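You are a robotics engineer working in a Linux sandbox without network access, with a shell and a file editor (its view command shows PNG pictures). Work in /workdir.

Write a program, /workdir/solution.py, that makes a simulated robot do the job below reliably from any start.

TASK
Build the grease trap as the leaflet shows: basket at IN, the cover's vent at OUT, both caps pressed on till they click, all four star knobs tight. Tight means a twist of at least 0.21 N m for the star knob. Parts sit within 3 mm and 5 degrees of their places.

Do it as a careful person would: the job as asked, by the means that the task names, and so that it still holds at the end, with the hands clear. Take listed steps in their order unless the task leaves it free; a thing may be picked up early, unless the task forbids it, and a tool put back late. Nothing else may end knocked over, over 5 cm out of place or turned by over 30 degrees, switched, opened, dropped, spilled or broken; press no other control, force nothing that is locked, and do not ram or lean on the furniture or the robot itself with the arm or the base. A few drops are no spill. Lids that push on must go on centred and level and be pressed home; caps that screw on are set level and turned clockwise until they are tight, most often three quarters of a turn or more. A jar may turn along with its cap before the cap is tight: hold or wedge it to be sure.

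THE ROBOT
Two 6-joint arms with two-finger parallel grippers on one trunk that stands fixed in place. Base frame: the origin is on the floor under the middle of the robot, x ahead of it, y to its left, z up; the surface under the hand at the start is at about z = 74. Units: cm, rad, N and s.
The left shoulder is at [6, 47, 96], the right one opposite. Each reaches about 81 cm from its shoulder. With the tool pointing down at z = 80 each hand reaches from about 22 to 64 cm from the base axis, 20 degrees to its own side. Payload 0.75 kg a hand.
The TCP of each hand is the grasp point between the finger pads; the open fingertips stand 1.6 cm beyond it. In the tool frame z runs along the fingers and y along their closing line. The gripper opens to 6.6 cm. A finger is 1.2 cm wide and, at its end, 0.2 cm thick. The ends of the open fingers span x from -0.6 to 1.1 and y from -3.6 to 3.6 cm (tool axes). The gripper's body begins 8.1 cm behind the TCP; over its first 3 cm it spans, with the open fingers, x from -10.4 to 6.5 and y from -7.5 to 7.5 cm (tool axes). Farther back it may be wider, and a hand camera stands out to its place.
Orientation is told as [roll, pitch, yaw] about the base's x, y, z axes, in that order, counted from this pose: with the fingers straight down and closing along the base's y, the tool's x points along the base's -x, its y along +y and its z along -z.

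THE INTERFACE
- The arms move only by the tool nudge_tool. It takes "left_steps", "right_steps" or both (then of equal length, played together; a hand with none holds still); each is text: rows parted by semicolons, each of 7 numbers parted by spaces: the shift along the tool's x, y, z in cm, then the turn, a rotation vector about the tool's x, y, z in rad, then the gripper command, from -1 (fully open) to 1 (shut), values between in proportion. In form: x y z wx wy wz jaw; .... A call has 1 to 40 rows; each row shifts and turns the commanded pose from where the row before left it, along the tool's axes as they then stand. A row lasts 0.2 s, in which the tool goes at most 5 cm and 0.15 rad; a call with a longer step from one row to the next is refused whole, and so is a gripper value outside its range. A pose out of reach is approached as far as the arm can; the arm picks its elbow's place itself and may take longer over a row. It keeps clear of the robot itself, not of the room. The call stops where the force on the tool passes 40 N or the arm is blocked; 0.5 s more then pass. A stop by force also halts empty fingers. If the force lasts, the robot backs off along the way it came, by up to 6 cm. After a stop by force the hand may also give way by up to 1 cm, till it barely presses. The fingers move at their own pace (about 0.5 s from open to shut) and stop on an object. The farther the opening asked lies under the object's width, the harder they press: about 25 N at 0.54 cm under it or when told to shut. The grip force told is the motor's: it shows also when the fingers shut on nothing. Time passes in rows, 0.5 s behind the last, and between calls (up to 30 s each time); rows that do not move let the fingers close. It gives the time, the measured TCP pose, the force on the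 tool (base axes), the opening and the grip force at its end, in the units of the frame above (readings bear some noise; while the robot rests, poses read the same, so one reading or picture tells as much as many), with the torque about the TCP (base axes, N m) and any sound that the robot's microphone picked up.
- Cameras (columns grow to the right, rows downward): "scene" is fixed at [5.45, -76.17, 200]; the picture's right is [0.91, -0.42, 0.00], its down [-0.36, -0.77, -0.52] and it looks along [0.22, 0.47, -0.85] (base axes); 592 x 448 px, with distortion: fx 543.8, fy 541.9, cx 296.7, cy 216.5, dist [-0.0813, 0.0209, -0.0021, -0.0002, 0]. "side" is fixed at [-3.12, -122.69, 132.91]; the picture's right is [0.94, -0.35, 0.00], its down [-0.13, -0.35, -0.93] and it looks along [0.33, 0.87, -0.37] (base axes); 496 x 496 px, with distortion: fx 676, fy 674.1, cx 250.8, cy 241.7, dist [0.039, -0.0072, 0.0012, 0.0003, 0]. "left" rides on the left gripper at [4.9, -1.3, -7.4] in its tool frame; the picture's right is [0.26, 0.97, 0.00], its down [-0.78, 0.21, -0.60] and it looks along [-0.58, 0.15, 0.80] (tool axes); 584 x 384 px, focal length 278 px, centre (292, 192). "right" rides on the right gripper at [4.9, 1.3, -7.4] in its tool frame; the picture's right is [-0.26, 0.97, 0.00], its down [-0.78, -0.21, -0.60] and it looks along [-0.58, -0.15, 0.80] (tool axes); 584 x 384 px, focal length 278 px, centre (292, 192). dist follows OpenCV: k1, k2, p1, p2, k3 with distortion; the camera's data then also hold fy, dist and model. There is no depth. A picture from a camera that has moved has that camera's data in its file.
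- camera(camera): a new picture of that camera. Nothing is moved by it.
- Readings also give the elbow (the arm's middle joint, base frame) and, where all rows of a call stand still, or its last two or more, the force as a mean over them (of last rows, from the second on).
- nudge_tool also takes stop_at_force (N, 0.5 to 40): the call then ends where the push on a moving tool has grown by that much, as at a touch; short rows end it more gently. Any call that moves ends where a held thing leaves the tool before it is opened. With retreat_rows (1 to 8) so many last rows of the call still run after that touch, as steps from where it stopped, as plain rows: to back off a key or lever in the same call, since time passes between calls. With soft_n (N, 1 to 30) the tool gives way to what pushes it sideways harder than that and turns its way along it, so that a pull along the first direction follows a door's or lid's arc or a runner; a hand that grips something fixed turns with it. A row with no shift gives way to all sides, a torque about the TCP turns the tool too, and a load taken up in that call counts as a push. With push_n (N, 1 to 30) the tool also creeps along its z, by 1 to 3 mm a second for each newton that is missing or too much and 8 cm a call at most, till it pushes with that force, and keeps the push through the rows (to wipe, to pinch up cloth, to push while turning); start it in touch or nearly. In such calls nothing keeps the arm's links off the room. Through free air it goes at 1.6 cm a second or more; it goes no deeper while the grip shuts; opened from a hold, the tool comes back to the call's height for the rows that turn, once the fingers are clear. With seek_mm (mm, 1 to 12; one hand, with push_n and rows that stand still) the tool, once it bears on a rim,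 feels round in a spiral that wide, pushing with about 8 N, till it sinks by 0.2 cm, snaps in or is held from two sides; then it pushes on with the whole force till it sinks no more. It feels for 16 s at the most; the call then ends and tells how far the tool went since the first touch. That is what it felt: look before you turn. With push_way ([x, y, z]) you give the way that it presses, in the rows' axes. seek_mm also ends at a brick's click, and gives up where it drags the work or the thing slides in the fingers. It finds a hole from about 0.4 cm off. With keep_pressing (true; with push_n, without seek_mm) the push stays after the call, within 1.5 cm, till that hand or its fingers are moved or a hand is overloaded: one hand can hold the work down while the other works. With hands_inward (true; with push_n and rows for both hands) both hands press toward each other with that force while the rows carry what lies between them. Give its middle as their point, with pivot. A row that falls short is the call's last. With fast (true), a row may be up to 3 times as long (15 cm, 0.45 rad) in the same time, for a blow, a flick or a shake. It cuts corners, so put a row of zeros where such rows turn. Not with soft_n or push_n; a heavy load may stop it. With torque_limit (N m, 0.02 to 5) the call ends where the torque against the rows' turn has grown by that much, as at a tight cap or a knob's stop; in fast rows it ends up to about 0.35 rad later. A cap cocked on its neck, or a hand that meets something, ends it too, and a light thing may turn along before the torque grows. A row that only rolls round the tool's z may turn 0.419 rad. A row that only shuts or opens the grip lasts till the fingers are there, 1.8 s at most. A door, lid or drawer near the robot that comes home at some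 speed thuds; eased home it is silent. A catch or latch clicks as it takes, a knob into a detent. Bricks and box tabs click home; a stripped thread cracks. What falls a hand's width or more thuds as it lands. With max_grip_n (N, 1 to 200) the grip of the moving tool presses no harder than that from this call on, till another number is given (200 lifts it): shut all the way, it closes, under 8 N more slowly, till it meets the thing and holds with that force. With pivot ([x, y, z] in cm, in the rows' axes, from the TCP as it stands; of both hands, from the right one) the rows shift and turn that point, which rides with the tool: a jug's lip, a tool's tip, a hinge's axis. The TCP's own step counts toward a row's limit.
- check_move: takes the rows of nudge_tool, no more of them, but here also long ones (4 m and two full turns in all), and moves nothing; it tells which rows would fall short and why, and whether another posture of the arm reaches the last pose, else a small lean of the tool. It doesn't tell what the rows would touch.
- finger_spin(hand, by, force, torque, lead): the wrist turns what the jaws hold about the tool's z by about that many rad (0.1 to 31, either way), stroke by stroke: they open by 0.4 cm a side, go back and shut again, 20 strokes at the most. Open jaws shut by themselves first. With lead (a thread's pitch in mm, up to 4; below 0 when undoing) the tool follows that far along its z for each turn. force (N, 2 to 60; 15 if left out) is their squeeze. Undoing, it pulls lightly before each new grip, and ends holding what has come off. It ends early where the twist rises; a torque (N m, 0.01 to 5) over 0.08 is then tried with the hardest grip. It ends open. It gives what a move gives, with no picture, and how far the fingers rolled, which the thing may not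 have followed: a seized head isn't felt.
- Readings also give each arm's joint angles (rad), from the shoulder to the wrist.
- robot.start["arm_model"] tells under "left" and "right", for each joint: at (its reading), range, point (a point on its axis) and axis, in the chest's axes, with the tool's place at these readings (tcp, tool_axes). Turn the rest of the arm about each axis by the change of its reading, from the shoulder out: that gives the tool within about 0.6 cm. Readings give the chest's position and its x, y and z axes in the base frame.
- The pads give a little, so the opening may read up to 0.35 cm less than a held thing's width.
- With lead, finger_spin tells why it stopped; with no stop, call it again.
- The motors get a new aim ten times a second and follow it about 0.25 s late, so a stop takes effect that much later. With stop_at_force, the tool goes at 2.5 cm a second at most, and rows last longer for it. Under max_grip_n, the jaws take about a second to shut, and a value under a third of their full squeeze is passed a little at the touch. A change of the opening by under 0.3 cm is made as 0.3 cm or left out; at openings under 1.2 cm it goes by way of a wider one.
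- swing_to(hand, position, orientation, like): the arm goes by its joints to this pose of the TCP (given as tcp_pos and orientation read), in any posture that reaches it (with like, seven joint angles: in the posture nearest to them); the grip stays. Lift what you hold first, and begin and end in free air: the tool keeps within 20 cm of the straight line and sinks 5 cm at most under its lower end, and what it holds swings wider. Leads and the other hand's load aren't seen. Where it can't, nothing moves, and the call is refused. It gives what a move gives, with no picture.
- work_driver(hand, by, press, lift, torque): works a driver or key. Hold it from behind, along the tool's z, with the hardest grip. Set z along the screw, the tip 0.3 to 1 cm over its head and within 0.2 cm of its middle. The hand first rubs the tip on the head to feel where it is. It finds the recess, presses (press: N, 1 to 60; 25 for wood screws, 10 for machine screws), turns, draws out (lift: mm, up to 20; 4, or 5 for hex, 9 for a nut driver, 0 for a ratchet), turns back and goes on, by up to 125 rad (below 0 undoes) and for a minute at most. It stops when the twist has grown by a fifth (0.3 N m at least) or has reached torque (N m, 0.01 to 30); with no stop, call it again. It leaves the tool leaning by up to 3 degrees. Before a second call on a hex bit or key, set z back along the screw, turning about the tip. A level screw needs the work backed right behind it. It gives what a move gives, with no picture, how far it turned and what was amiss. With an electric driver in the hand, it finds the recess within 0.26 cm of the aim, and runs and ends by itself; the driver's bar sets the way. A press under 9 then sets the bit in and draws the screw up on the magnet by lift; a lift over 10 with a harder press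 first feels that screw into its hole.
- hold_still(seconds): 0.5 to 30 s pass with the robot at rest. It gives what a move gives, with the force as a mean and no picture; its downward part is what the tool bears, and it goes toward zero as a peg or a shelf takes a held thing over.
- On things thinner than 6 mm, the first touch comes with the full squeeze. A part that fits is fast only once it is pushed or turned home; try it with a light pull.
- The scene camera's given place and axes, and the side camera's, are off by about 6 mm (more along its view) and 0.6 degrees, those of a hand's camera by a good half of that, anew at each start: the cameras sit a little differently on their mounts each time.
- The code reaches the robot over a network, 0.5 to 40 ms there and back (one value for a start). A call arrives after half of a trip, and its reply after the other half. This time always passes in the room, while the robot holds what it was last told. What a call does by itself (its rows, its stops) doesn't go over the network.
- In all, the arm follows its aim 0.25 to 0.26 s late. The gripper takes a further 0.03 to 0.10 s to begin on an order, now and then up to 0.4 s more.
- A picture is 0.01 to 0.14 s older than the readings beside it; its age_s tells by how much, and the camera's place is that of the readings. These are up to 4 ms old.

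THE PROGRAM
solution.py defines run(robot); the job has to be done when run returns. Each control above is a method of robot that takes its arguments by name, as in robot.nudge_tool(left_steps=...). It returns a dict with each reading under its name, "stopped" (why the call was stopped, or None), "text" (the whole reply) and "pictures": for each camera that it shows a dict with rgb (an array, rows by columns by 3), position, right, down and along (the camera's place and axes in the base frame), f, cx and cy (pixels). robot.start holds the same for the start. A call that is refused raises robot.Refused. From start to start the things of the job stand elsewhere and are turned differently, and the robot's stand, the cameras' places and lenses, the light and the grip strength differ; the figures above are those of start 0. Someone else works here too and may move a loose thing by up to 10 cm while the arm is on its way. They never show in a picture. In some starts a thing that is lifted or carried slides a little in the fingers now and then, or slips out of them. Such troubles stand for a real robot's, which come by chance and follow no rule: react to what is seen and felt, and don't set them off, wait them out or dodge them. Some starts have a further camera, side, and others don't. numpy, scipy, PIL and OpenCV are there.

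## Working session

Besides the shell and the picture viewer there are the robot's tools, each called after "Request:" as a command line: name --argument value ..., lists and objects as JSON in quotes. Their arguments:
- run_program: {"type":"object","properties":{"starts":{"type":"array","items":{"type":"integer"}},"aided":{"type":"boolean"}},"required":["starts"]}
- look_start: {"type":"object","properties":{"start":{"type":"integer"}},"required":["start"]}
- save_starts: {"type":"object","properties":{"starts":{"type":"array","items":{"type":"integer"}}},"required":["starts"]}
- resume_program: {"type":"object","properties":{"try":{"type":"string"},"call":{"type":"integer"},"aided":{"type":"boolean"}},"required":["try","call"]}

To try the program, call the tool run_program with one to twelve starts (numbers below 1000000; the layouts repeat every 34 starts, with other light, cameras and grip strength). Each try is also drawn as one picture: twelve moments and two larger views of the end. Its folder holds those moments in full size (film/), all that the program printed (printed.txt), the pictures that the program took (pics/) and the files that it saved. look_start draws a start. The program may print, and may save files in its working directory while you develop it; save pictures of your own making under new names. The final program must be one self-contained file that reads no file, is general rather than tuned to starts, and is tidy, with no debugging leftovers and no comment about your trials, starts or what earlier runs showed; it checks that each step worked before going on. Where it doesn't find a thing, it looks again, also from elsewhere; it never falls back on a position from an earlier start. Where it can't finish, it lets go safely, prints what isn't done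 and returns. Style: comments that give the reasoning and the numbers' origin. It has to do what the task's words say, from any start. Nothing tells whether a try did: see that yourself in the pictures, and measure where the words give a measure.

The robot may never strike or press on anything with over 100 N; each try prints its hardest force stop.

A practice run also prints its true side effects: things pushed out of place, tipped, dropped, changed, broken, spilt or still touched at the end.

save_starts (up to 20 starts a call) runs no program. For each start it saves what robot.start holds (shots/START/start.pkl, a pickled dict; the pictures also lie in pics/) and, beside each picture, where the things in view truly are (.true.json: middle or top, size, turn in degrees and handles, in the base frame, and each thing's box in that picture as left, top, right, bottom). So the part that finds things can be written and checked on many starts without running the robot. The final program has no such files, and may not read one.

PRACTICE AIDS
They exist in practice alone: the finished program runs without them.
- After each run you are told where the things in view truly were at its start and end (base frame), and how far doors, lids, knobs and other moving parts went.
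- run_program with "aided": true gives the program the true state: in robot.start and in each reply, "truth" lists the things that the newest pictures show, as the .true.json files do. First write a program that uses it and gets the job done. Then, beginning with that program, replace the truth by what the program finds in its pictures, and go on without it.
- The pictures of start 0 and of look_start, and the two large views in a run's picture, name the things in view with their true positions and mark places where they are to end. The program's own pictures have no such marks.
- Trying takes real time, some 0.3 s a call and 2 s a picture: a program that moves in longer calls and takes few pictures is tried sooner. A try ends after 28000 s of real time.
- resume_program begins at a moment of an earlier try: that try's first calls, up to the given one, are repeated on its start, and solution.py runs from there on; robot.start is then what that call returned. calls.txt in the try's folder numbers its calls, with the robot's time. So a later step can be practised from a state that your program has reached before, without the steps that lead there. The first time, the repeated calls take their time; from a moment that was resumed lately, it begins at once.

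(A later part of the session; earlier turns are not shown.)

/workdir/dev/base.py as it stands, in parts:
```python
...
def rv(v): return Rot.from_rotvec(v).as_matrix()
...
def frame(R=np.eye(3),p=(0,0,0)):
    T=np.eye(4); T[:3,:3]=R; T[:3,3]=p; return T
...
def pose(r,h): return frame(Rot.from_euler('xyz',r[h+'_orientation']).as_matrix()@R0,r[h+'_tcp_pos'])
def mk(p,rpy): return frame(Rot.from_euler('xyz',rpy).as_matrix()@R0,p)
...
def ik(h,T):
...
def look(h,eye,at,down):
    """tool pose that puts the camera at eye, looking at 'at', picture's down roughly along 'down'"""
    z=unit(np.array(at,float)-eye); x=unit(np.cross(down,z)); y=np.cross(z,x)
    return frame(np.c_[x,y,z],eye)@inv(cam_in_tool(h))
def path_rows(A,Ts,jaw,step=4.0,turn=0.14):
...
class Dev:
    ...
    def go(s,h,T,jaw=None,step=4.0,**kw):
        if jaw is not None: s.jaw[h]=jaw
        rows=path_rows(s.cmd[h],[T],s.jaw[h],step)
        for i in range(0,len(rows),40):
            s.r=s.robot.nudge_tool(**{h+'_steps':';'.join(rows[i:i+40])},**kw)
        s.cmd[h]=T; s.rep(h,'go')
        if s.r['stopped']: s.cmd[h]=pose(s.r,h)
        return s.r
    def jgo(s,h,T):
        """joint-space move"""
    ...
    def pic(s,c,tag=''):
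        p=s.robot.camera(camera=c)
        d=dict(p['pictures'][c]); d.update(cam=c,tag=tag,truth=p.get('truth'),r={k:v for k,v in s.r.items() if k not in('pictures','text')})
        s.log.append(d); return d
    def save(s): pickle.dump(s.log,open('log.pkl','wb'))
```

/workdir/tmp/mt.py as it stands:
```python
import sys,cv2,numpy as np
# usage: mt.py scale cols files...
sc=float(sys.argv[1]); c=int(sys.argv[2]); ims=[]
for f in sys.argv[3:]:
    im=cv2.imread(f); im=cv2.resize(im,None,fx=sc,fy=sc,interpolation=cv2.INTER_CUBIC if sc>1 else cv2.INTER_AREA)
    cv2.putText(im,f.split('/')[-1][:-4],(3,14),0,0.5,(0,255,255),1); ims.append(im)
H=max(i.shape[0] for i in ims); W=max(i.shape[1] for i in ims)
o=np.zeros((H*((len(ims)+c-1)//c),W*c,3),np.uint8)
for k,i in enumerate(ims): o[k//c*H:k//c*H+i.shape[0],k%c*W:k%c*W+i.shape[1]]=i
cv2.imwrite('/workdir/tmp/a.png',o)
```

View /workdir/tmp/a.png

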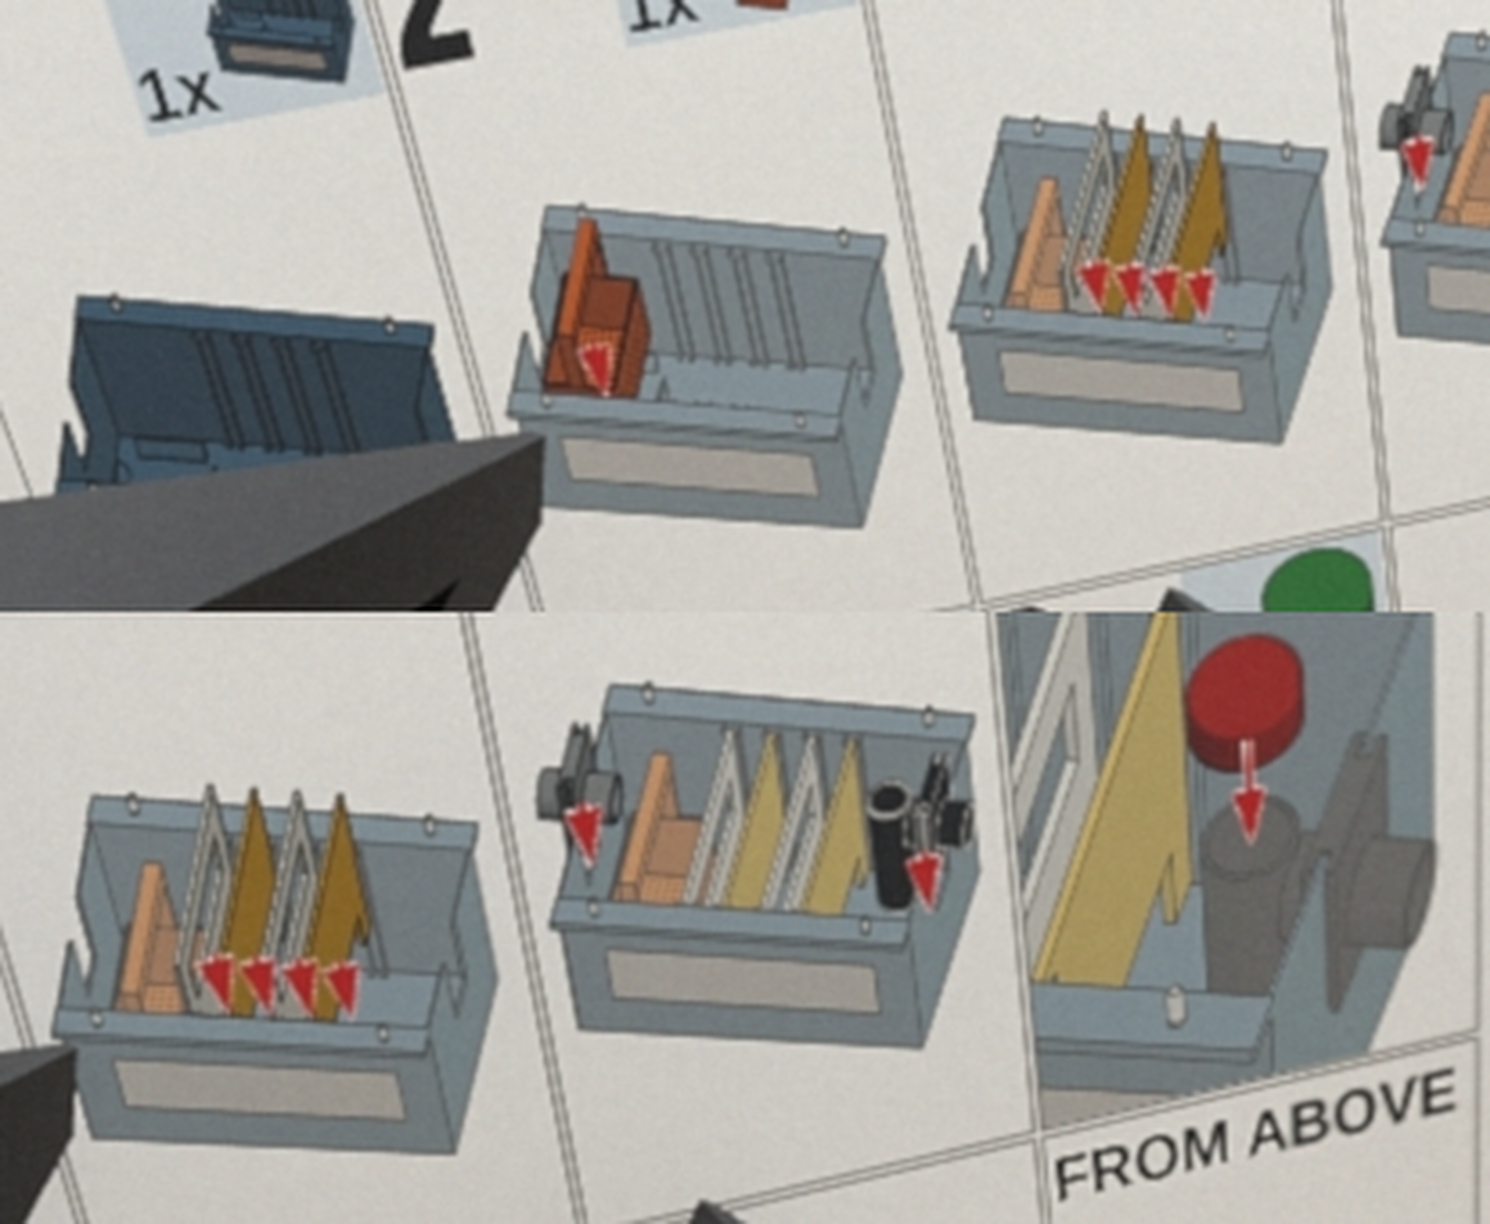

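```bash
cd /workdir
cat > solution.py <<'E'
import sys; sys.path.insert(0,'/workdir/dev')
from base import *
def view(d,h,at,dist,az,el,tag,up=0.38,minz=None):
    """camera at azimuth az (deg, direction from thing to camera), elevation el"""
    az,el=np.radians([az,el]); at=np.array(at,float)
    v=np.array([np.cos(az)*np.cos(el),np.sin(az)*np.cos(el),np.sin(el)]); eye=at+v*dist
    dn=np.array([-np.cos(az)*np.sin(el),-np.sin(az)*np.sin(el),np.cos(el)])
    for sg in (1,-1):
        T=look(h,eye,at+sg*dn*dist*up,sg*dn)
        q=ik(h,T)
        if q is None or abs(q[6])>2.95 or abs(q[4])>2.9 or q[5]>2.1 or T[2,2]>-0.3 : continue
        break
    else: print('skip',tag); return
    hi=d.cmd[h].copy(); hi[2,3]=max(hi[2,3],101)
    if ik(h,hi) is not None: d.go(h,hi)
    T2=T.copy(); T2[2,3]=max(T[2,3],101)
    if ik(h,T2) is None: print('skip hi',tag); return
    d.jgo(h,T2); d.go(h,T); d.go(h,T); d.pic(h,tag)
def run(robot):
    d=Dev(robot); tr={t['name']:t for t in robot.start['truth']}
    d.jgo('left',mk([30,45,105],[0,0,0]))
    d.jgo('right',mk([30,-45,105],[0,0,0])); d.pic('scene'); d.pic('side')
    c=np.array(tr['grease trap tank']['centre'])
    for az,el,ds,up in((-90,88,30,.3),(-90,65,30,.3),(180,70,28,.3),(-135,55,30,.3),(0,75,28,.3),(90,75,28,.3)):
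        view(d,'right',c,ds,az,el,'tank',up)
    for n in('inlet pipe','outlet tee','strainer basket'):
        for az,el in((180,88),(180,50),(-90,50),(-135,45),(90,65),(0,60)):
            view(d,'right',tr[n]['centre'],{'i':17,'o':19,'s':22}[n[0]],az,el,n)
    c=np.array(tr['weir plate']['centre'])+[0,-4,2]
    for az,el in((180,88),(180,50),(-90,55),(90,55)):
        view(d,'right',c,24,az,el,'plates')
    d.go('right',frame(d.cmd['right'][:3,:3],d.cmd['right'][:3,3]+[0,0,4]))
    d.jgo('right',mk([30,-45,105],[0,0,0]))
    c=np.array(tr['grease trap tank']['centre'])
    for az,el,ds,up in((90,88,30,.3),(90,60,30,.3),(135,55,30,.3),(90,70,24,.3)):
        view(d,'left',c,ds,az,el,'tank',up)
    for az,el in((180,88),(180,50),(-90,55),(90,50)):
        view(d,'left',tr['grease trap cover']['centre'],26,az,el,'cover',.3)
    for n in('star knob','vent cap','rodding cap'):
        for az,el in((180,88),(180,45)):
            view(d,'left',tr[n]['centre'],13,az,el,n,.3)
    d.save()
E
```

```text
(no output)
```

Request:
run_program --starts '[16]' --aided true

```text
start 16: the program ran to its end; ended at 269 s after 179 calls; force stops 0; side effects: none; picture: runs/006_start16/film.png
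truly, at the start (base frame, cm): grease trap tank middle [44.8, 5.1, 81.2], turned -86.0 degrees; strainer basket middle [59.9, -35.8, 80.7], turned -142.0 degrees; weir plate middle [52.5, -13.4, 80.9], turned -90.0 degrees; scum plate middle [52.5, -20.6, 80.9], turned -90.0 degrees; weir plate middle [52.5, -17.0, 80.9], turned -90.0 degrees; scum plate middle [52.5, -24.2, 80.9], turned -90.0 degrees; inlet pipe middle [36.0, -15.9, 79.2], turned -90.0 degrees; outlet tee middle [28.8, -35.4, 76.8], turned 92.0 degrees; grease trap cover middle [50.5, 40.0, 76.8], turned -90.0 degrees; rodding cap middle [32.5, 35.5, 75.9], turned -180.0 degrees; star knob middle [36.3, 59.4, 74.8], turned -79.0 degrees; star knob middle [29.7, 58.6, 74.8], turned 66.0 degrees; star knob middle [36.6, 47.5, 75.6], turned 176.0 degrees; star knob middle [29.3, 44.1, 75.6], turned -38.0 degrees; vent cap middle [31.5, 28.4, 75.6], turned 179.0 degrees; lid board middle [45.0, 40.0, 74.4], turned -90.0 degrees
truly, at the end (base frame, cm): grease trap tank middle [44.8, 5.1, 81.2], turned -86.0 degrees; strainer basket middle [59.9, -35.8, 80.7], turned -142.0 degrees; weir plate middle [52.5, -13.4, 80.9], turned -90.0 degrees; scum plate middle [52.5, -20.6, 80.9], turned -90.0 degrees; weir plate middle [52.5, -17.0, 80.9], turned -90.0 degrees; scum plate middle [52.5, -24.2, 80.9], turned -90.0 degrees; inlet pipe middle [36.0, -15.9, 79.2], turned -90.0 degrees; outlet tee middle [28.8, -35.4, 76.8], turned 92.0 degrees; grease trap cover middle [50.5, 40.0, 76.8], turned -90.0 degrees; rodding cap middle [32.5, 35.5, 75.9], turned -180.0 degrees; star knob middle [36.3, 59.4, 74.8], turned -79.0 degrees; star knob middle [29.7, 58.6, 74.8], turned 66.0 degrees; star knob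 middle [36.6, 47.5, 75.6], turned 176.0 degrees; star knob middle [29.3, 44.1, 75.6], turned -38.0 degrees; vent cap middle [31.5, 28.4, 75.6], turned 179.0 degrees; lid board middle [45.0, 40.0, 74.4], turned -90.0 degrees
.7 ] F [0.9, 0.6, 1.1] M [0.07, 0.02, -0.04] open 6.59 0.0 
go left 243.1 None at [28.29 44.05 82.24] err [ 0.47 -0.05  2.03] [-0.24 -0.97  0.25] F [1.4, 0.0, 0.3] M [0.1, 0.07, -0.01] open 6.59 0.0 
go left 245.2 None at [ 27.48  44.11 102.05] err [-0.34  0.01  1.05] [-0.12  0.37  0.02] F [0.3, -2.2, -2.9] M [0.0, -0.07, 0.01] open 6.59 0.0 
jgo left 247.5 None at [ 33.45  28.7  102.61] err [-0.11  0.3   1.61] [ 0.31 -0.44 -0.08] F [-4.2, 3.9, -1.9] M [0.01, -0.07, -0.06] open 6.59 0.1 
go left 249.3 None at [34.06 28.15 82.25] err [ 0.5  -0.25  2.27] [-0.07 -0.81 -0.23] F [0.5, -0.3, 0.6] M [0.07, 0.01, 0.04] open 6.59 0.1 
go left 250.0 None at [34.05 28.14 82.17] err [ 0.49 -0.26  2.19] [-0.06 -0.76 -0.11] F [0.8, -0.6, 2.3] M [0.08, 0.04, 0.01] open 6.59 0.0 
go left 251.8 None at [ 33.54  28.57 101.91] err [-0.02  0.17  0.91] [ 0.54  0.74 -0.11] F [0.0, 0.7, -2.5] M [-0.06, -0.08, -0.04] open 6.59 0.1 
jgo left 253.5 None at [ 30.04  28.38 102.64] err [ 0.02 -0.02  1.64] [ 0.43  0.21 -0.01] F [3.3, -3.1, 1.1] M [0.0, 0.06, -0.03] open 6.59 0.1 
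go left 255.2 None at [30.45 28.06 82.51] err [ 0.43 -0.34  2.3 ] [-0.23 -0.73 -0.11] F [0.9, -0.7, 3.5] M [0.04, 0.02, -0.05] open 6.59 0.1 
go left 256.0 None at [30.44 28.09 82.37] err [ 0.42 -0.31  2.16] [-0.13 -0.76 -0.3 ] F [0.0, -1.9, 2.6] M [0.05, 0.0, -0.01] open 6.59 0.1 
go left 257.8 None at [ 29.95  28.56 102.06] err [-0.07  0.16  1.06] [0.87 0.2  0.52] F [0.5, -0.6, -3.4] M [-0.02, -0.08, 0.06] open 6.59 0.1 
jgo left 260.0 None at [ 34.24  35.44 102.71] err [-0.32 -0.06  1.71] [ 0.08 -0.26 -0.17] F [-6.1, 1.2, -2.5] M [0.04, -0.12, 0.06] open 6.59 0.1 
go left 261.8 None at [34.85 35.18 82.56] err [ 0.29 -0.32  2.28] [-0.18 -0.78 -0.36] F [0.0, -0.3, 1.5] M [0.07, 0.08, 0.05] open 6.59 0.1 
go left 262.5 None at [34.85 35.16 82.46] err [ 0.29 -0.34  2.18] [-0.18 -0.78 -0.25] F [1.4, -1.3, 2.5] M [-0.01, 0.04, 0.07] open 6.59 0.1 
go left 264.3 None at [ 34.41  35.42 101.92] err [-0.15 -0.08  0.92] [ 0.15  0.97 -0.6 ] F [-1.2, -0.4, -2.5] M [-0.07, -0.07, -0.08] open 6.59 0.0 
jgo left 266.2 None at [ 31.1   35.43 102.71] err [ 0.08 -0.07  1.71] [0.08 0.31 0.06] F [4.1, -1.4, 2.7] M [-0.01, 0.05, -0.01] open 6.59 0.1 
go left 267.9 None at [31.58 35.3  82.68] err [ 0.56 -0.2   2.17] [-0.36 -0.81  0.3 ] F [0.6, -0.8, 2.8] M [0.07, 0.0, -0.03] open 6.59 0.1 
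go left 268.7 None at [31.61 35.3  82.61] err [ 0.59 -0.2   2.1 ] [-0.11 -0.89 -0.22] F [0.0, -1.2, 2.4] M [0.08, -0.02, 0.03] open 6.59 0.1
```

```bash
cd /workdir; cat > tmp/lg.py <<'E'
import sys,cv2,numpy as np,pickle
# usage: lg.py run scale cols idx...
L=pickle.load(open(sys.argv[1]+'/log.pkl','rb'))
if len(sys.argv)==2:
    print([(i,d['cam'][0],d['tag']) for i,d in enumerate(L)]); sys.exit()
sc=float(sys.argv[2]); c=int(sys.argv[3]); ims=[]
for f in sys.argv[4:]:
    crop=None
    if ':' in f: f,crop=f.split(':'); crop=[int(v) for v in crop.split(',')]
    im=L[int(f)]['rgb'][:,:,::-1]
    if crop: im=im[crop[1]:crop[3],crop[0]:crop[2]]
    im=(255*(im/255.)**0.7).astype(np.uint8)
    im=cv2.resize(im,None,fx=sc,fy=sc,interpolation=cv2.INTER_CUBIC if sc>1 else cv2.INTER_AREA)
    cv2.putText(im,f,(3,14),0,0.5,(0,255,255),1); ims.append(im)
H=max(i.shape[0] for i in ims); W=max(i.shape[1] for i in ims)
o=np.zeros((H*((len(ims)+c-1)//c),W*c,3),np.uint8)
for k,i in enumerate(ims): o[k//c*H:k//c*H+i.shape[0],k%c*W:k%c*W+i.shape[1]]=i
cv2.imwrite('/workdir/tmp/a.png',o)
E
python3 tmp/lg.py runs/006_start16; head -24 runs/006_start16/printed.txt | cut -c1-130;  python3 tmp/lg.py runs/006_start16 1.3 2 2 3 4 5
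```

```text
[(0, 's', ''), (1, 's', ''), (2, 'r', 'tank'), (3, 'r', 'tank'), (4, 'r', 'tank'), (5, 'r', 'inlet pipe'), (6, 'r', 'inlet pipe'), (7, 'r', 'inlet pipe'), (8, 'r', 'inlet pipe'), (9, 'r', 'inlet pipe'), (10, 'r', 'inlet pipe'), (11, 'r', 'outlet tee'), (12, 'r', 'outlet tee'), (13, 'r', 'outlet tee'), (14, 'r', 'outlet tee'), (15, 'r', 'outlet tee'), (16, 'r', 'outlet tee'), (17, 'r', 'strainer basket'), (18, 'r', 'strainer basket'), (19, 'r', 'strainer basket'), (20, 'r', 'plates'), (21, 'r', 'plates'), (22, 'r', 'plates'), (23, 'l', 'tank'), (24, 'l', 'tank'), (25, 'l', 'tank'), (26, 'l', 'cover'), (27, 'l', 'cover'), (28, 'l', 'cover'), (29, 'l', 'cover'), (30, 'l', 'star knob'), (31, 'l', 'star knob'), (32, 'l', 'vent cap'), (33, 'l', 'vent cap'), (34, 'l', 'rodding cap'), (35, 'l', 'rodding cap')]
jgo left 1.4 None at [ 30.46  44.81 105.15] err [ 0.46 -0.19  0.15] [-0.11  0.   -0.11] F [4.2, -0.7, 1.3] M [0.0, -0.09, 0.12] op
jgo right 5.3 None at [ 30.02 -44.92 104.7 ] err [ 0.02  0.08 -0.3 ] [ 0.8   0.29 -0.  ] F [3.9, 1.4, 2.9] M [-0.03, 0.04, -0.09] 
skip tank
go right 6.1 None at [ 29.96 -44.93 104.66] err [-0.04  0.07 -0.34] [0.8  0.4  0.11] F [4.1, 2.0, 2.3] M [-0.05, 0.08, -0.08] open
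jgo right 9.8 None at [ 44.67  -6.2  101.  ] err [-0.13 -0.3   0.  ] [-0.24 -0.11  0.6 ] F [-7.1, -3.3, -1.4] M [-0.09, -0.09, 0.1
go right 10.6 None at [ 45.01  -5.94 100.25] err [ 0.21 -0.04  0.67] [ 0.39 -0.31 -0.2 ] F [0.2, 0.6, 3.6] M [-0.12, 0.06, 0.06] o
go right 11.3 None at [ 45.01  -5.94 100.22] err [ 0.21 -0.04  0.64] [ 0.39 -0.31 -0.2 ] F [0.4, 0.1, 2.3] M [-0.09, 0.09, 0.01] o
go right 12.1 None at [ 44.79  -6.06 100.34] err [-0.01 -0.16 -0.66] [-0.29  0.68 -0.02] F [-3.1, -2.6, -2.1] M [0.05, -0.06, 0.03
jgo right 20.2 None at [ 36.29   4.98 101.  ] err [ 0.17 -0.12  0.  ] [ 0.32 -0.09 -0.62] F [-3.8, -13.3, -3.1] M [0.1, 0.07, -0.0
go right 21.1 None at [36.35  5.15 99.02] err [0.23 0.05 0.43] [ 0.21 -0.31 -0.13] F [0.7, 3.2, 2.6] M [-0.13, 0.06, 0.0] open 6.5
go right 21.8 None at [36.36  5.1  98.91] err [ 0.24 -0.    0.32] [ 0.12 -0.34 -0.32] F [1.4, 3.3, 1.7] M [-0.1, 0.1, 0.01] open 6
go right 22.6 None at [ 36.36   4.93 101.  ] err [ 0.24 -0.17  0.  ] [-0.17 -0.32 -0.65] F [-2.6, -11.0, -2.7] M [0.11, -0.07, -0.
jgo right 27.3 None at [ 37.38  -1.89 100.13] err [-0.06  0.37 -0.87] [-0.97  0.12  0.72] F [4.9, 8.7, 0.7] M [0.05, -0.08, 0.07] 
go right 28.1 None at [37.35 -1.94 99.19] err [-0.09  0.32 -0.73] [-1.02  0.27  0.64] F [5.6, 9.2, 1.3] M [-0.12, 0.0, 0.09] open 
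go right 28.8 None at [37.34 -1.95 99.16] err [-0.1   0.31 -0.76] [-1.02  0.27  0.64] F [5.6, 8.9, 2.6] M [-0.14, -0.02, 0.09] ope
skip tank
skip tank
go right 29.6 None at [37.21 -2.16 99.64] err [-0.23  0.1  -1.36] [-1.59  0.66  0.54] F [0.5, 0.3, -2.8] M [0.0, -0.11, 0.03] open
jgo right 32.5 None at [ 38.66 -15.65 100.38] err [ 0.13  0.25 -0.62] [-0.1   0.21  0.9 ] F [7.9, 8.3, 1.6] M [-0.04, -0.02, 0.1] 
go right 33.9 None at [ 38.69 -15.61  88.36] err [0.16 0.29 0.58] [ 0.65 -0.83 -0.24] F [0.6, -0.4, 2.3] M [-0.06, 0.01, -0.06] op
go right 34.6 None at [ 38.69 -15.6   88.23] err [0.16 0.3  0.45] [ 0.65 -0.83 -0.24] F [0.0, 0.1, 2.8] M [-0.13, 0.02, -0.07] ope
go right 36.0 None at [ 38.23 -15.93 100.01] err [-0.3  -0.03 -0.99] [-0.42  0.72  0.42] F [0.2, -0.3, -3.0] M [0.01, -0.07, 0.07]
jgo right 37.9 None at [ 32.93 -15.85 100.8 ] err [ 0.22  0.05 -0.2 ] [0.03 0.53 0.07] F [4.3, 5.3, 1.3] M [-0.05, 0.08, 0.06] ope
go right 39.3 None at [ 33.11 -15.76  88.1 ] err [0.4  0.14 0.58] [ 0.86 -0.43 -0.05] F [1.1, 0.7, 2.1] M [-0.06, 0.05, 0.01] open
```

View /workdir/tmp/a.png

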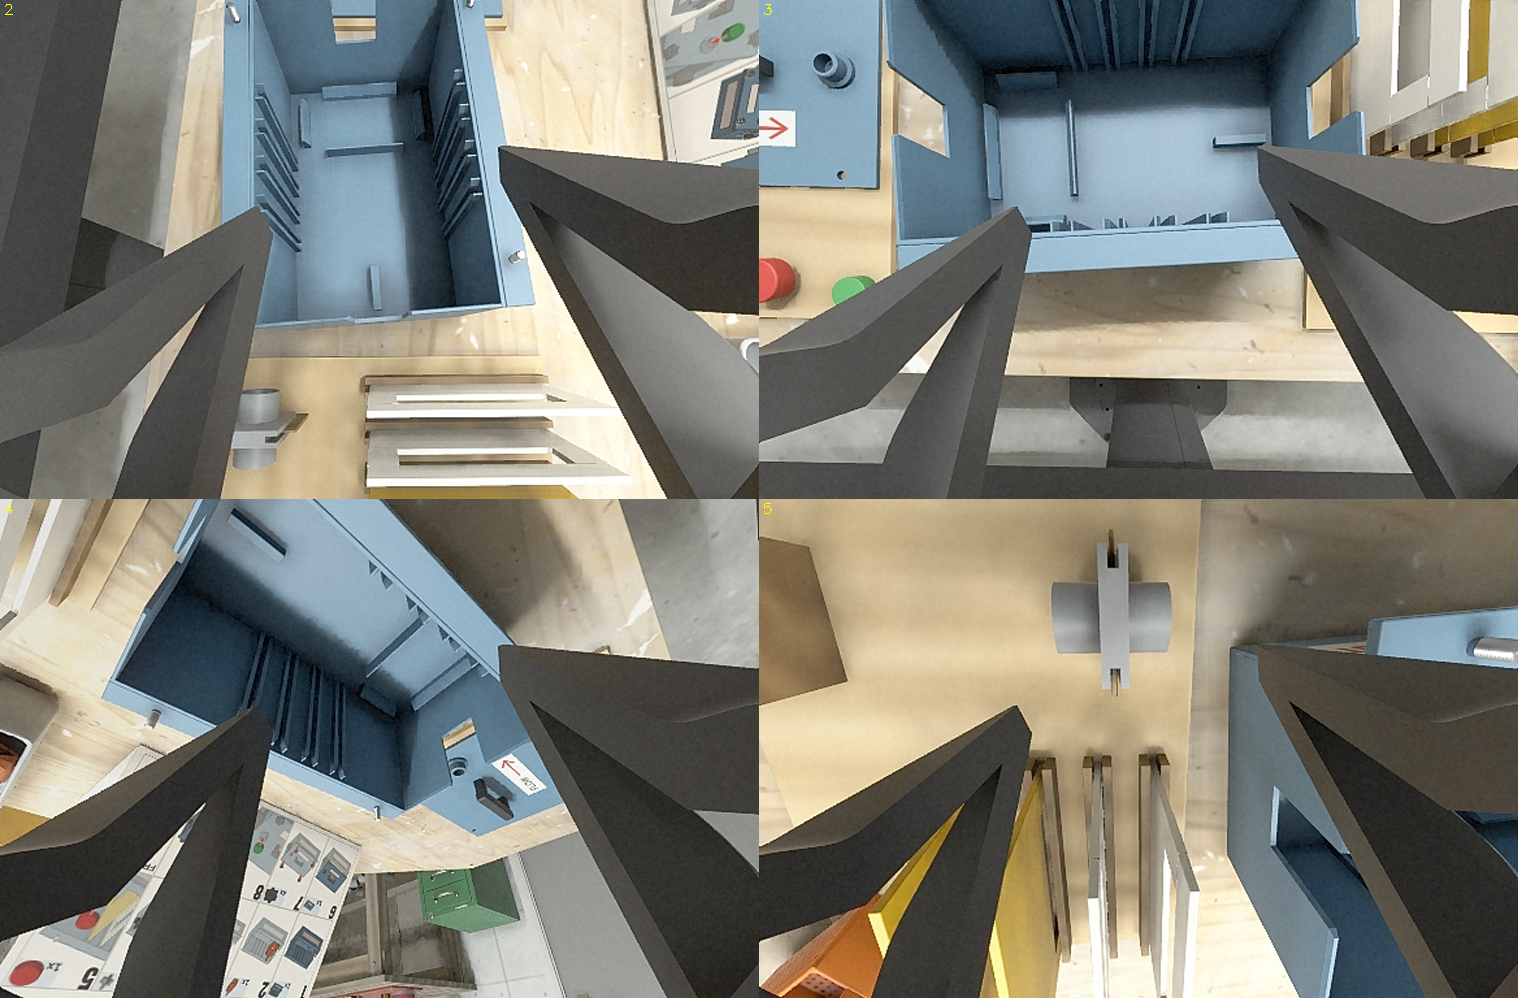

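```bash
cd /workdir; python3 tmp/lg.py runs/006_start16 2 3 6:130,0,430,200 7:130,0,430,200 8:130,0,430,200 9:130,0,430,200 10:130,0,430,200 11:130,0,430,200 12:130,0,430,200 13:130,0,430,200 14:130,0,430,200 15:130,0,430,200 16:130,0,430,200 30:130,0,430,200
```

```text
(no output)
```

View /workdir/tmp/a.png

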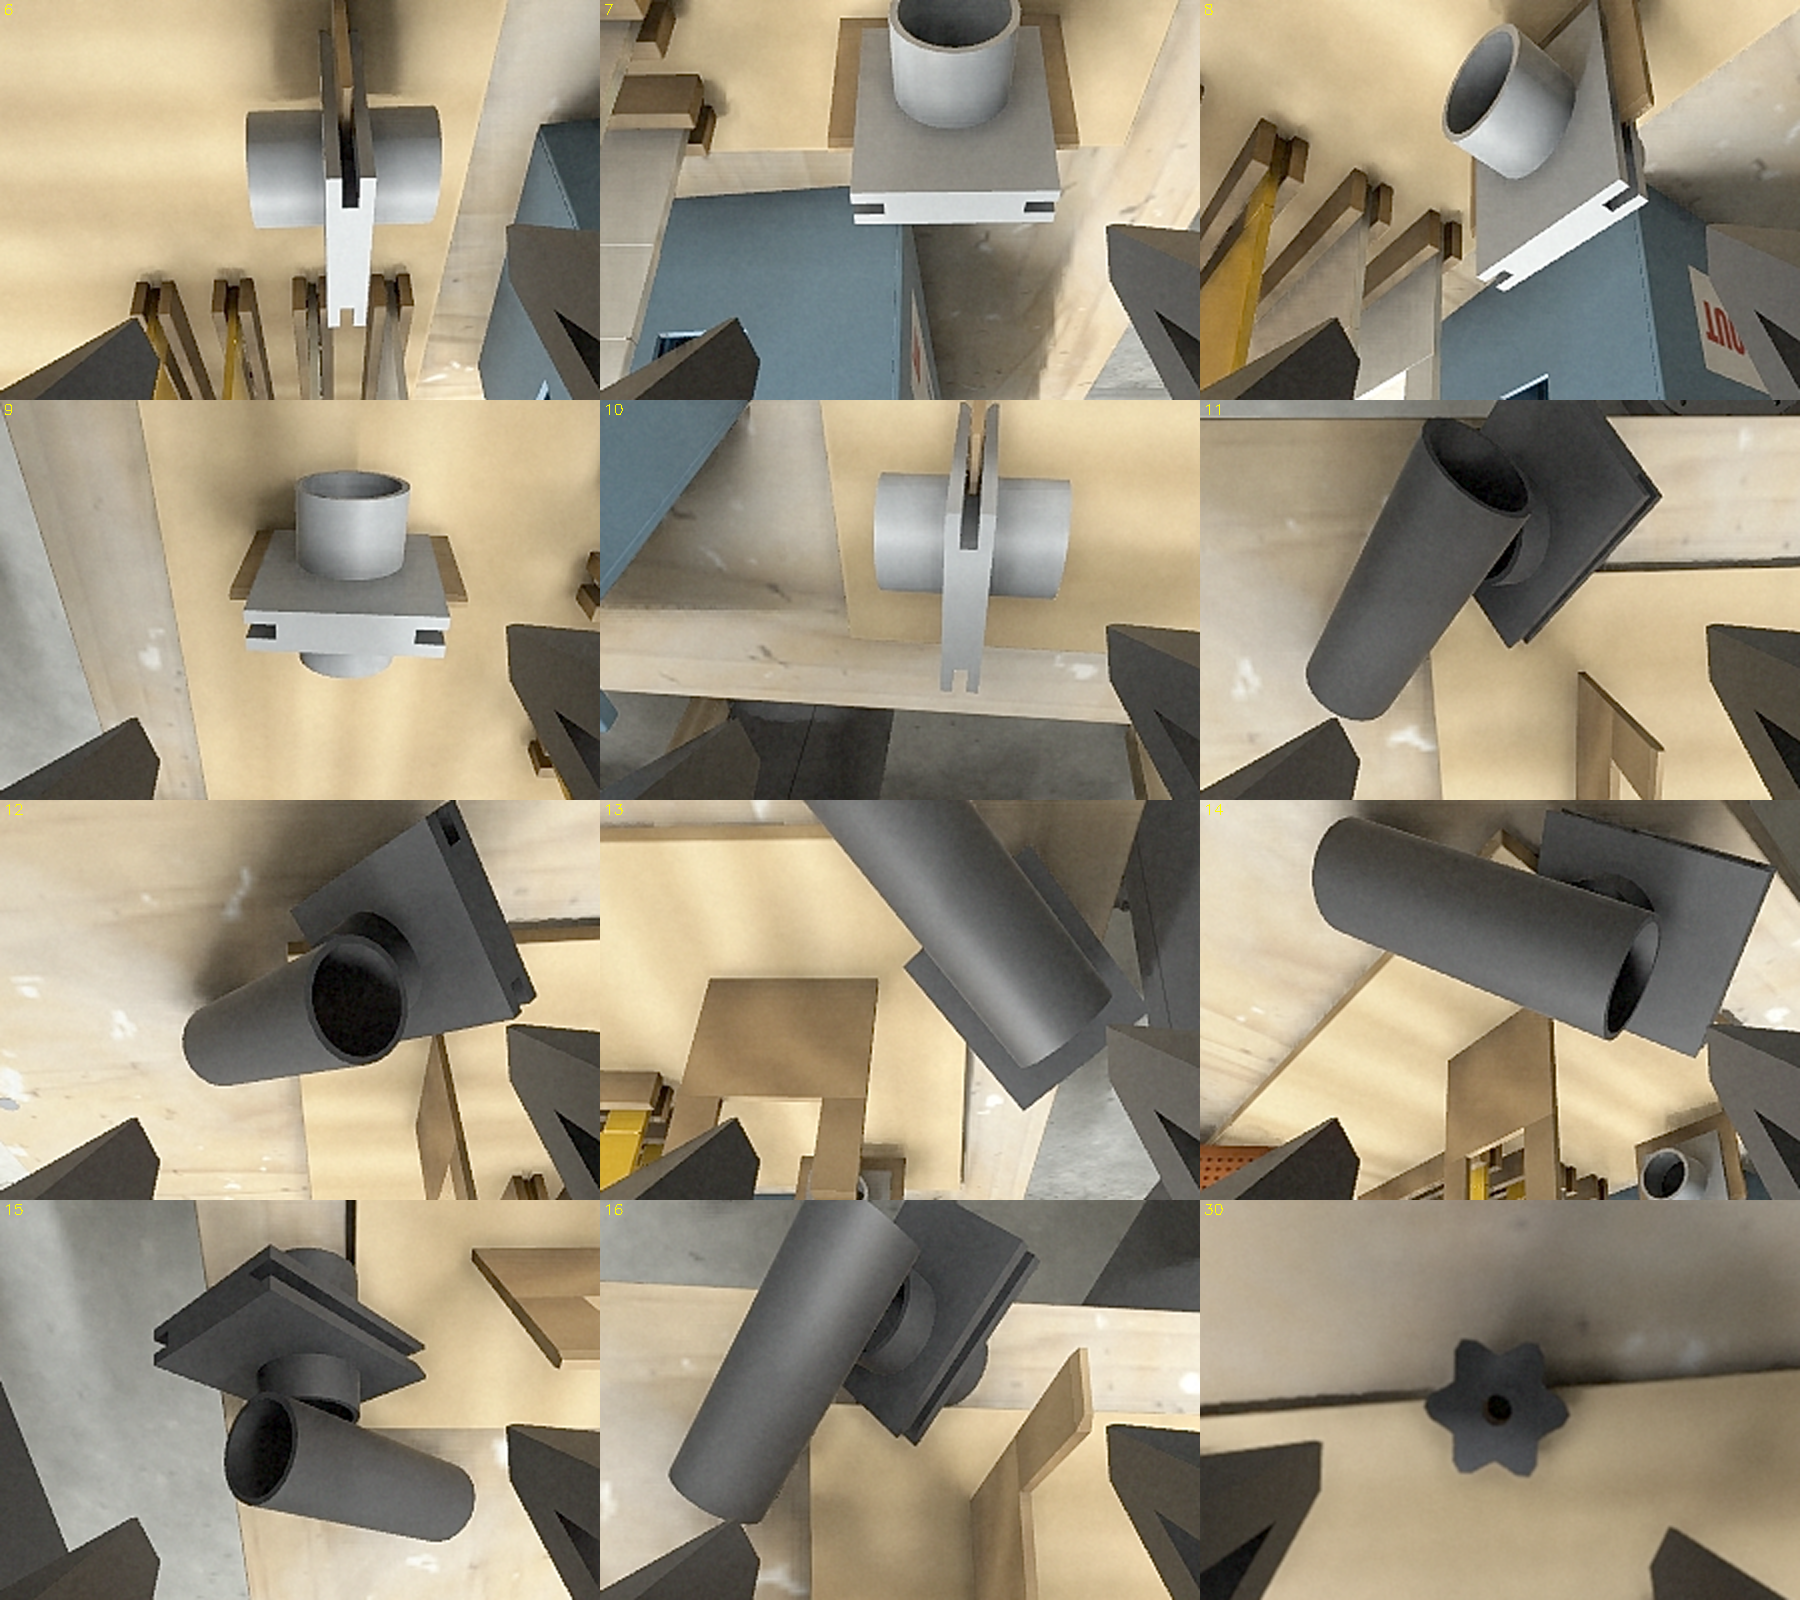

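```bash
cd /workdir; python3 tmp/lg.py runs/006_start16 1.5 3 17:90,0,490,250 18:90,0,490,250 19:90,0,490,250 21:90,0,490,250 22:90,0,490,250 26:90,0,490,250 27:90,0,490,250 28:90,0,490,250 25:90,0,490,250 31:90,0,490,250 33:90,0,490,250 35:90,0,490,250
```

```text
(no output)
```

View /workdir/tmp/a.png

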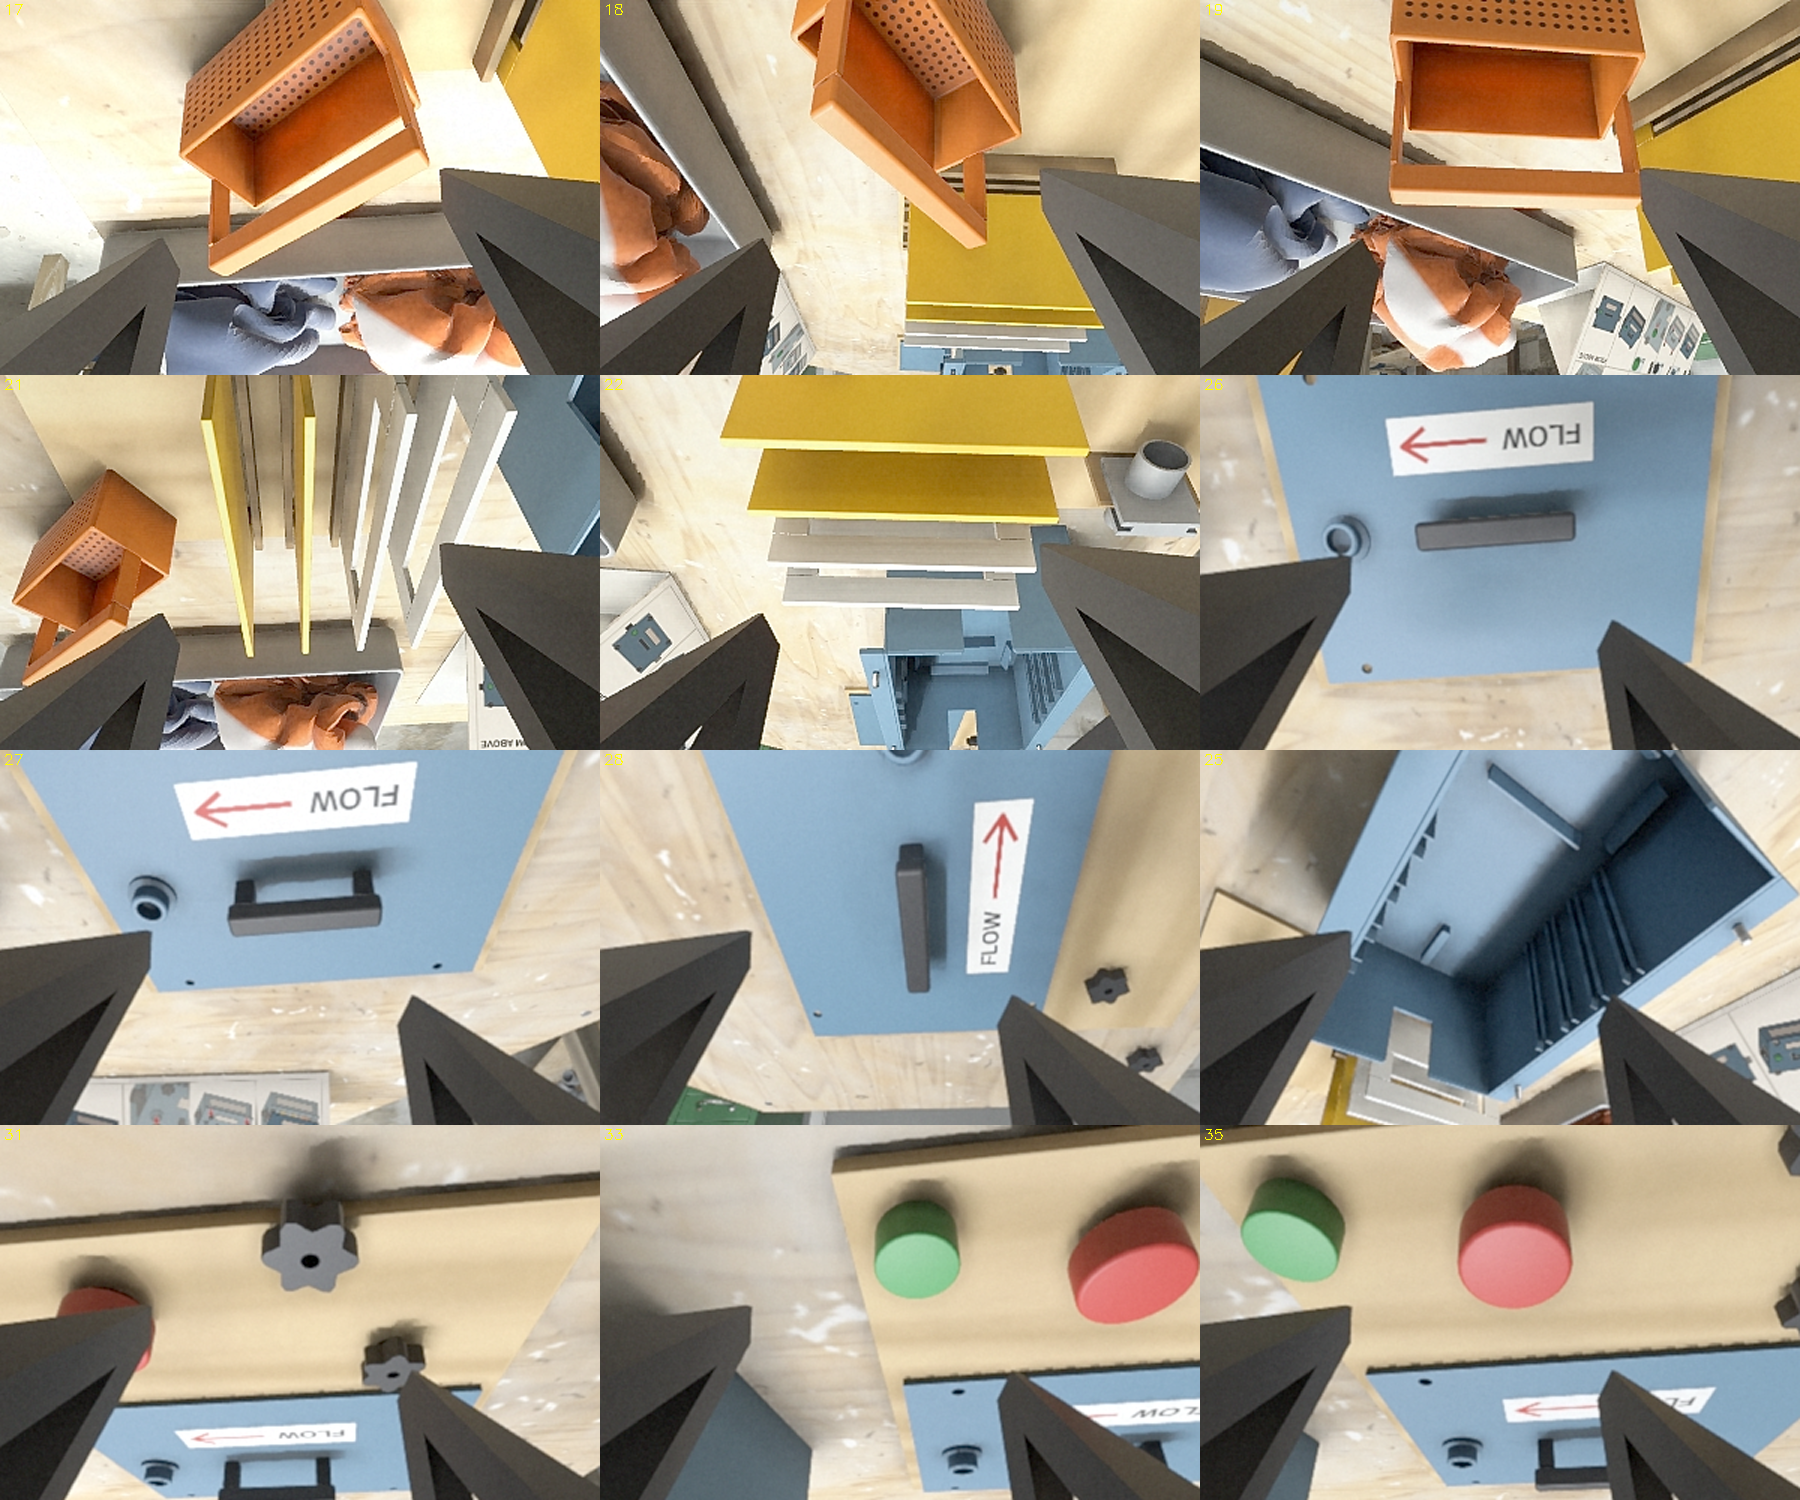

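```bash
cd /workdir; grep -n "left" runs/006_start16/printed.txt | cut -c1-105 | head -40; cat > solution.py <<'E'
import sys; sys.path.insert(0,'/workdir/dev')
from base import *
def run(robot):
    sys.stdout=open('out.txt','w')
    d=Dev(robot); h='right'
    d.jgo(h,mk([50,-20,100],[0,0,0.5]))
    def st(v,w=(0,0,0)):
        T=d.cmd[h].copy(); T[:3,3]+=v; T[:3,:3]=rv(w)@T[:3,:3]
        r=robot.nudge_tool(right_steps=';'.join(path_rows(d.cmd[h],[T],-1))); d.cmd[h]=T
        q=np.array(r['right_joint angles']); P=pose(r,h)
        print(np.array(v)+w,'p',P[:3,3],'e',P[:3,3]-T[:3,3],'dq',np.round((q-ik(h,T))*1000)[[0,1,3,4,5,6]],'F',r['right_ft_force'],flush=True)
    for ax in range(3):
        e=np.eye(3)[ax]
        for k in range(6): st(e*0.2)
        for k in range(10): st(-e*0.2)
        for k in range(2): st(e*0)
    for k in range(4): st([0,0,0],(0,0,.01))
    for k in range(4): st([0,0,0],(0,0,-.01))
    for k in range(3):
        st([0,0,-8]); st([0,0,8])
E
```

```text
1:jgo left 1.4 None at [ 30.46  44.81 105.15] err [ 0.46 -0.19  0.15] [-0.11  0.   -0.11] F [4.2, -0.7, 1
97:go left 178.8 None at [ 30.11  44.99 105.09] err [ 0.11 -0.01  0.09] [-0.17 -0.29 -0.  ] F [0.3, -0.4,
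98:jgo left 183.2 None at [ 44.84   8.36 102.28] err [ 0.04  0.31 -0.14] [ 0.97  0.22 -0.37] F [-7.3, 6.4
99:go left 183.9 None at [ 44.9    8.31 102.27] err [ 0.1   0.26 -0.15] [ 0.94  0.12 -0.33] F [-7.5, 6.3,
100:go left 184.6 None at [ 44.9    8.3  102.27] err [ 0.1   0.25 -0.15] [ 0.94  0.12 -0.33] F [-7.2, 6.3
101:go left 185.4 None at [ 44.91   8.29 102.28] err [ 0.11  0.24 -0.14] [ 0.94  0.12 -0.33] F [-7.1, 6.3
102:jgo left 192.4 None at [ 44.83  13.52 100.01] err [ 0.03 -0.32 -0.99] [0.89 0.74 0.15] F [8.2, -8.0, 
103:go left 193.1 None at [44.88 13.53 99.93] err [ 0.08 -0.31 -0.82] [0.85 0.58 0.06] F [7.6, -6.5, 2.4]
104:go left 193.8 None at [44.88 13.54 99.93] err [ 0.08 -0.3  -0.82] [0.85 0.58 0.06] F [6.7, -7.0, 1.8]
105:go left 194.6 None at [44.84 13.58 99.93] err [ 0.04 -0.26 -1.07] [0.92 0.62 0.06] F [5.6, -4.3, -0.9
106:jgo left 197.2 None at [ 37.77  12.5  100.27] err [ 0.33  0.04 -0.73] [ 1.14  0.29 -0.22] F [5.9, -7.
107:go left 197.9 None at [37.68 12.57 99.46] err [ 0.24  0.11 -0.46] [ 0.91  0.22 -0.24] F [4.0, -4.3, 1
108:go left 198.6 None at [37.69 12.55 99.46] err [ 0.25  0.09 -0.46] [ 0.81  0.17 -0.24] F [3.6, -4.7, 1
109:go left 199.4 None at [37.53 12.76 99.77] err [ 0.09  0.3  -1.23] [ 1.53  0.76 -0.16] F [0.0, 0.4, -3
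111:go left 200.1 None at [37.53 12.76 99.81] err [ 0.09  0.3  -1.19] [ 1.53  0.76 -0.16] F [0.6, -0.2, -
112:jgo left 202.5 None at [ 52.16  40.15 101.11] err [0.06 0.15 0.11] [-0.16  0.29 -0.28] F [-11.2, 2.6,
113:go left 203.4 None at [52.34 40.05 94.38] err [0.24 0.05 0.21] [-0.25 -0.05  0.12] F [3.2, 0.0, 1.6] 
114:go left 204.2 None at [52.32 40.06 94.21] err [0.22 0.06 0.04] [-0.25 -0.05  0.12] F [3.9, -0.7, 2.5]
115:go left 205.1 None at [ 52.08  40.14 100.27] err [-0.02  0.14 -0.73] [-0.09  0.92 -0.18] F [-4.5, 1.3
116:jgo left 208.3 None at [ 41.3   40.1  100.79] err [ 0.23  0.1  -0.21] [-0.21  0.47  0.32] F [5.6, -0.
117:go left 209.4 None at [41.29 40.   91.89] err [0.22 0.   0.41] [-0.44 -0.36  0.31] F [0.5, 0.0, 2.9] 
118:go left 210.2 None at [41.28 39.97 91.74] err [ 0.21 -0.03  0.26] [-0.43 -0.31  0.31] F [-0.7, 0.7, 2
119:go left 211.3 None at [ 40.83  40.11 100.24] err [-0.24  0.11 -0.76] [-0.11  1.03  0.36] F [0.4, -0.1
120:jgo left 215.6 None at [ 50.43  32.17 100.93] err [-0.07  0.29 -0.07] [-0.08  0.52  0.04] F [-7.0, 3.
121:go left 216.7 None at [50.79 31.83 92.74] err [ 0.29 -0.05  0.5 ] [-0.38 -0.32  0.04] F [1.3, 0.7, 2.
122:go left 217.4 None at [50.77 31.82 92.64] err [ 0.27 -0.06  0.4 ] [-0.46 -0.42  0.07] F [0.6, -0.3, 2
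123:go left 218.6 None at [50.46 32.04 99.84] err [-0.04  0.16 -1.16] [0.56 1.32 0.28] F [1.3, 0.3, -2.6]
124:jgo left 226.8 None at [ 50.71  49.29 100.28] err [ 0.21 -0.14 -0.72] [-0.57  1.17  0.24] F [10.0, 2.
125:go left 227.9 None at [50.63 49.28 92.03] err [ 0.13 -0.15  0.55] [-0.23 -0.16  0.09] F [1.3, -0.6, 2
126:go left 228.7 None at [50.66 49.32 91.9 ] err [ 0.16 -0.11  0.42] [-0.28 -0.31  0.15] F [0.2, -0.6, 1
127:go left 229.8 None at [50.48 49.27 99.92] err [-0.02 -0.16 -1.08] [-0.93  1.39 -0.31] F [0.2, -0.4, -
128:jgo left 234.2 None at [ 31.72  44.27 100.89] err [ 0.36  0.17 -0.11] [-0.58 -0.19 -0.08] F [4.9, -0.
129:go left 236.0 None at [31.79 43.97 80.22] err [ 0.43 -0.13  0.24] [-0.36 -0.85  0.37] F [0.7, 0.5, 1.
130:go left 236.8 None at [31.74 43.96 80.13] err [ 0.38 -0.14  0.15] [-0.32 -0.68  0.26] F [-2.0, 0.4, 2
131:go left 238.5 None at [ 31.53  43.99 100.52] err [ 0.17 -0.11 -0.48] [-0.39  0.89 -0.04] F [0.2, 0.9,
132:jgo left 240.5 None at [ 27.96  44.1  101.1 ] err [0.14 0.   0.1 ] [-0.3   0.13  0.2 ] F [2.0, 0.5, 3
133:go left 242.3 None at [28.35 44.05 82.3 ] err [ 0.53 -0.05  2.09] [-0.38 -0.92  0.7 ] F [0.9, 0.6, 1.
134:go left 243.1 None at [28.29 44.05 82.24] err [ 0.47 -0.05  2.03] [-0.24 -0.97  0.25] F [1.4, 0.0, 0.
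135:go left 245.2 None at [ 27.48  44.11 102.05] err [-0.34  0.01  1.05] [-0.12  0.37  0.02] F [0.3, -2.2
136:jgo left 247.5 None at [ 33.45  28.7  102.61] err [-0.11  0.3   1.61] [ 0.31 -0.44 -0.08] F [-4.2, 3.
```

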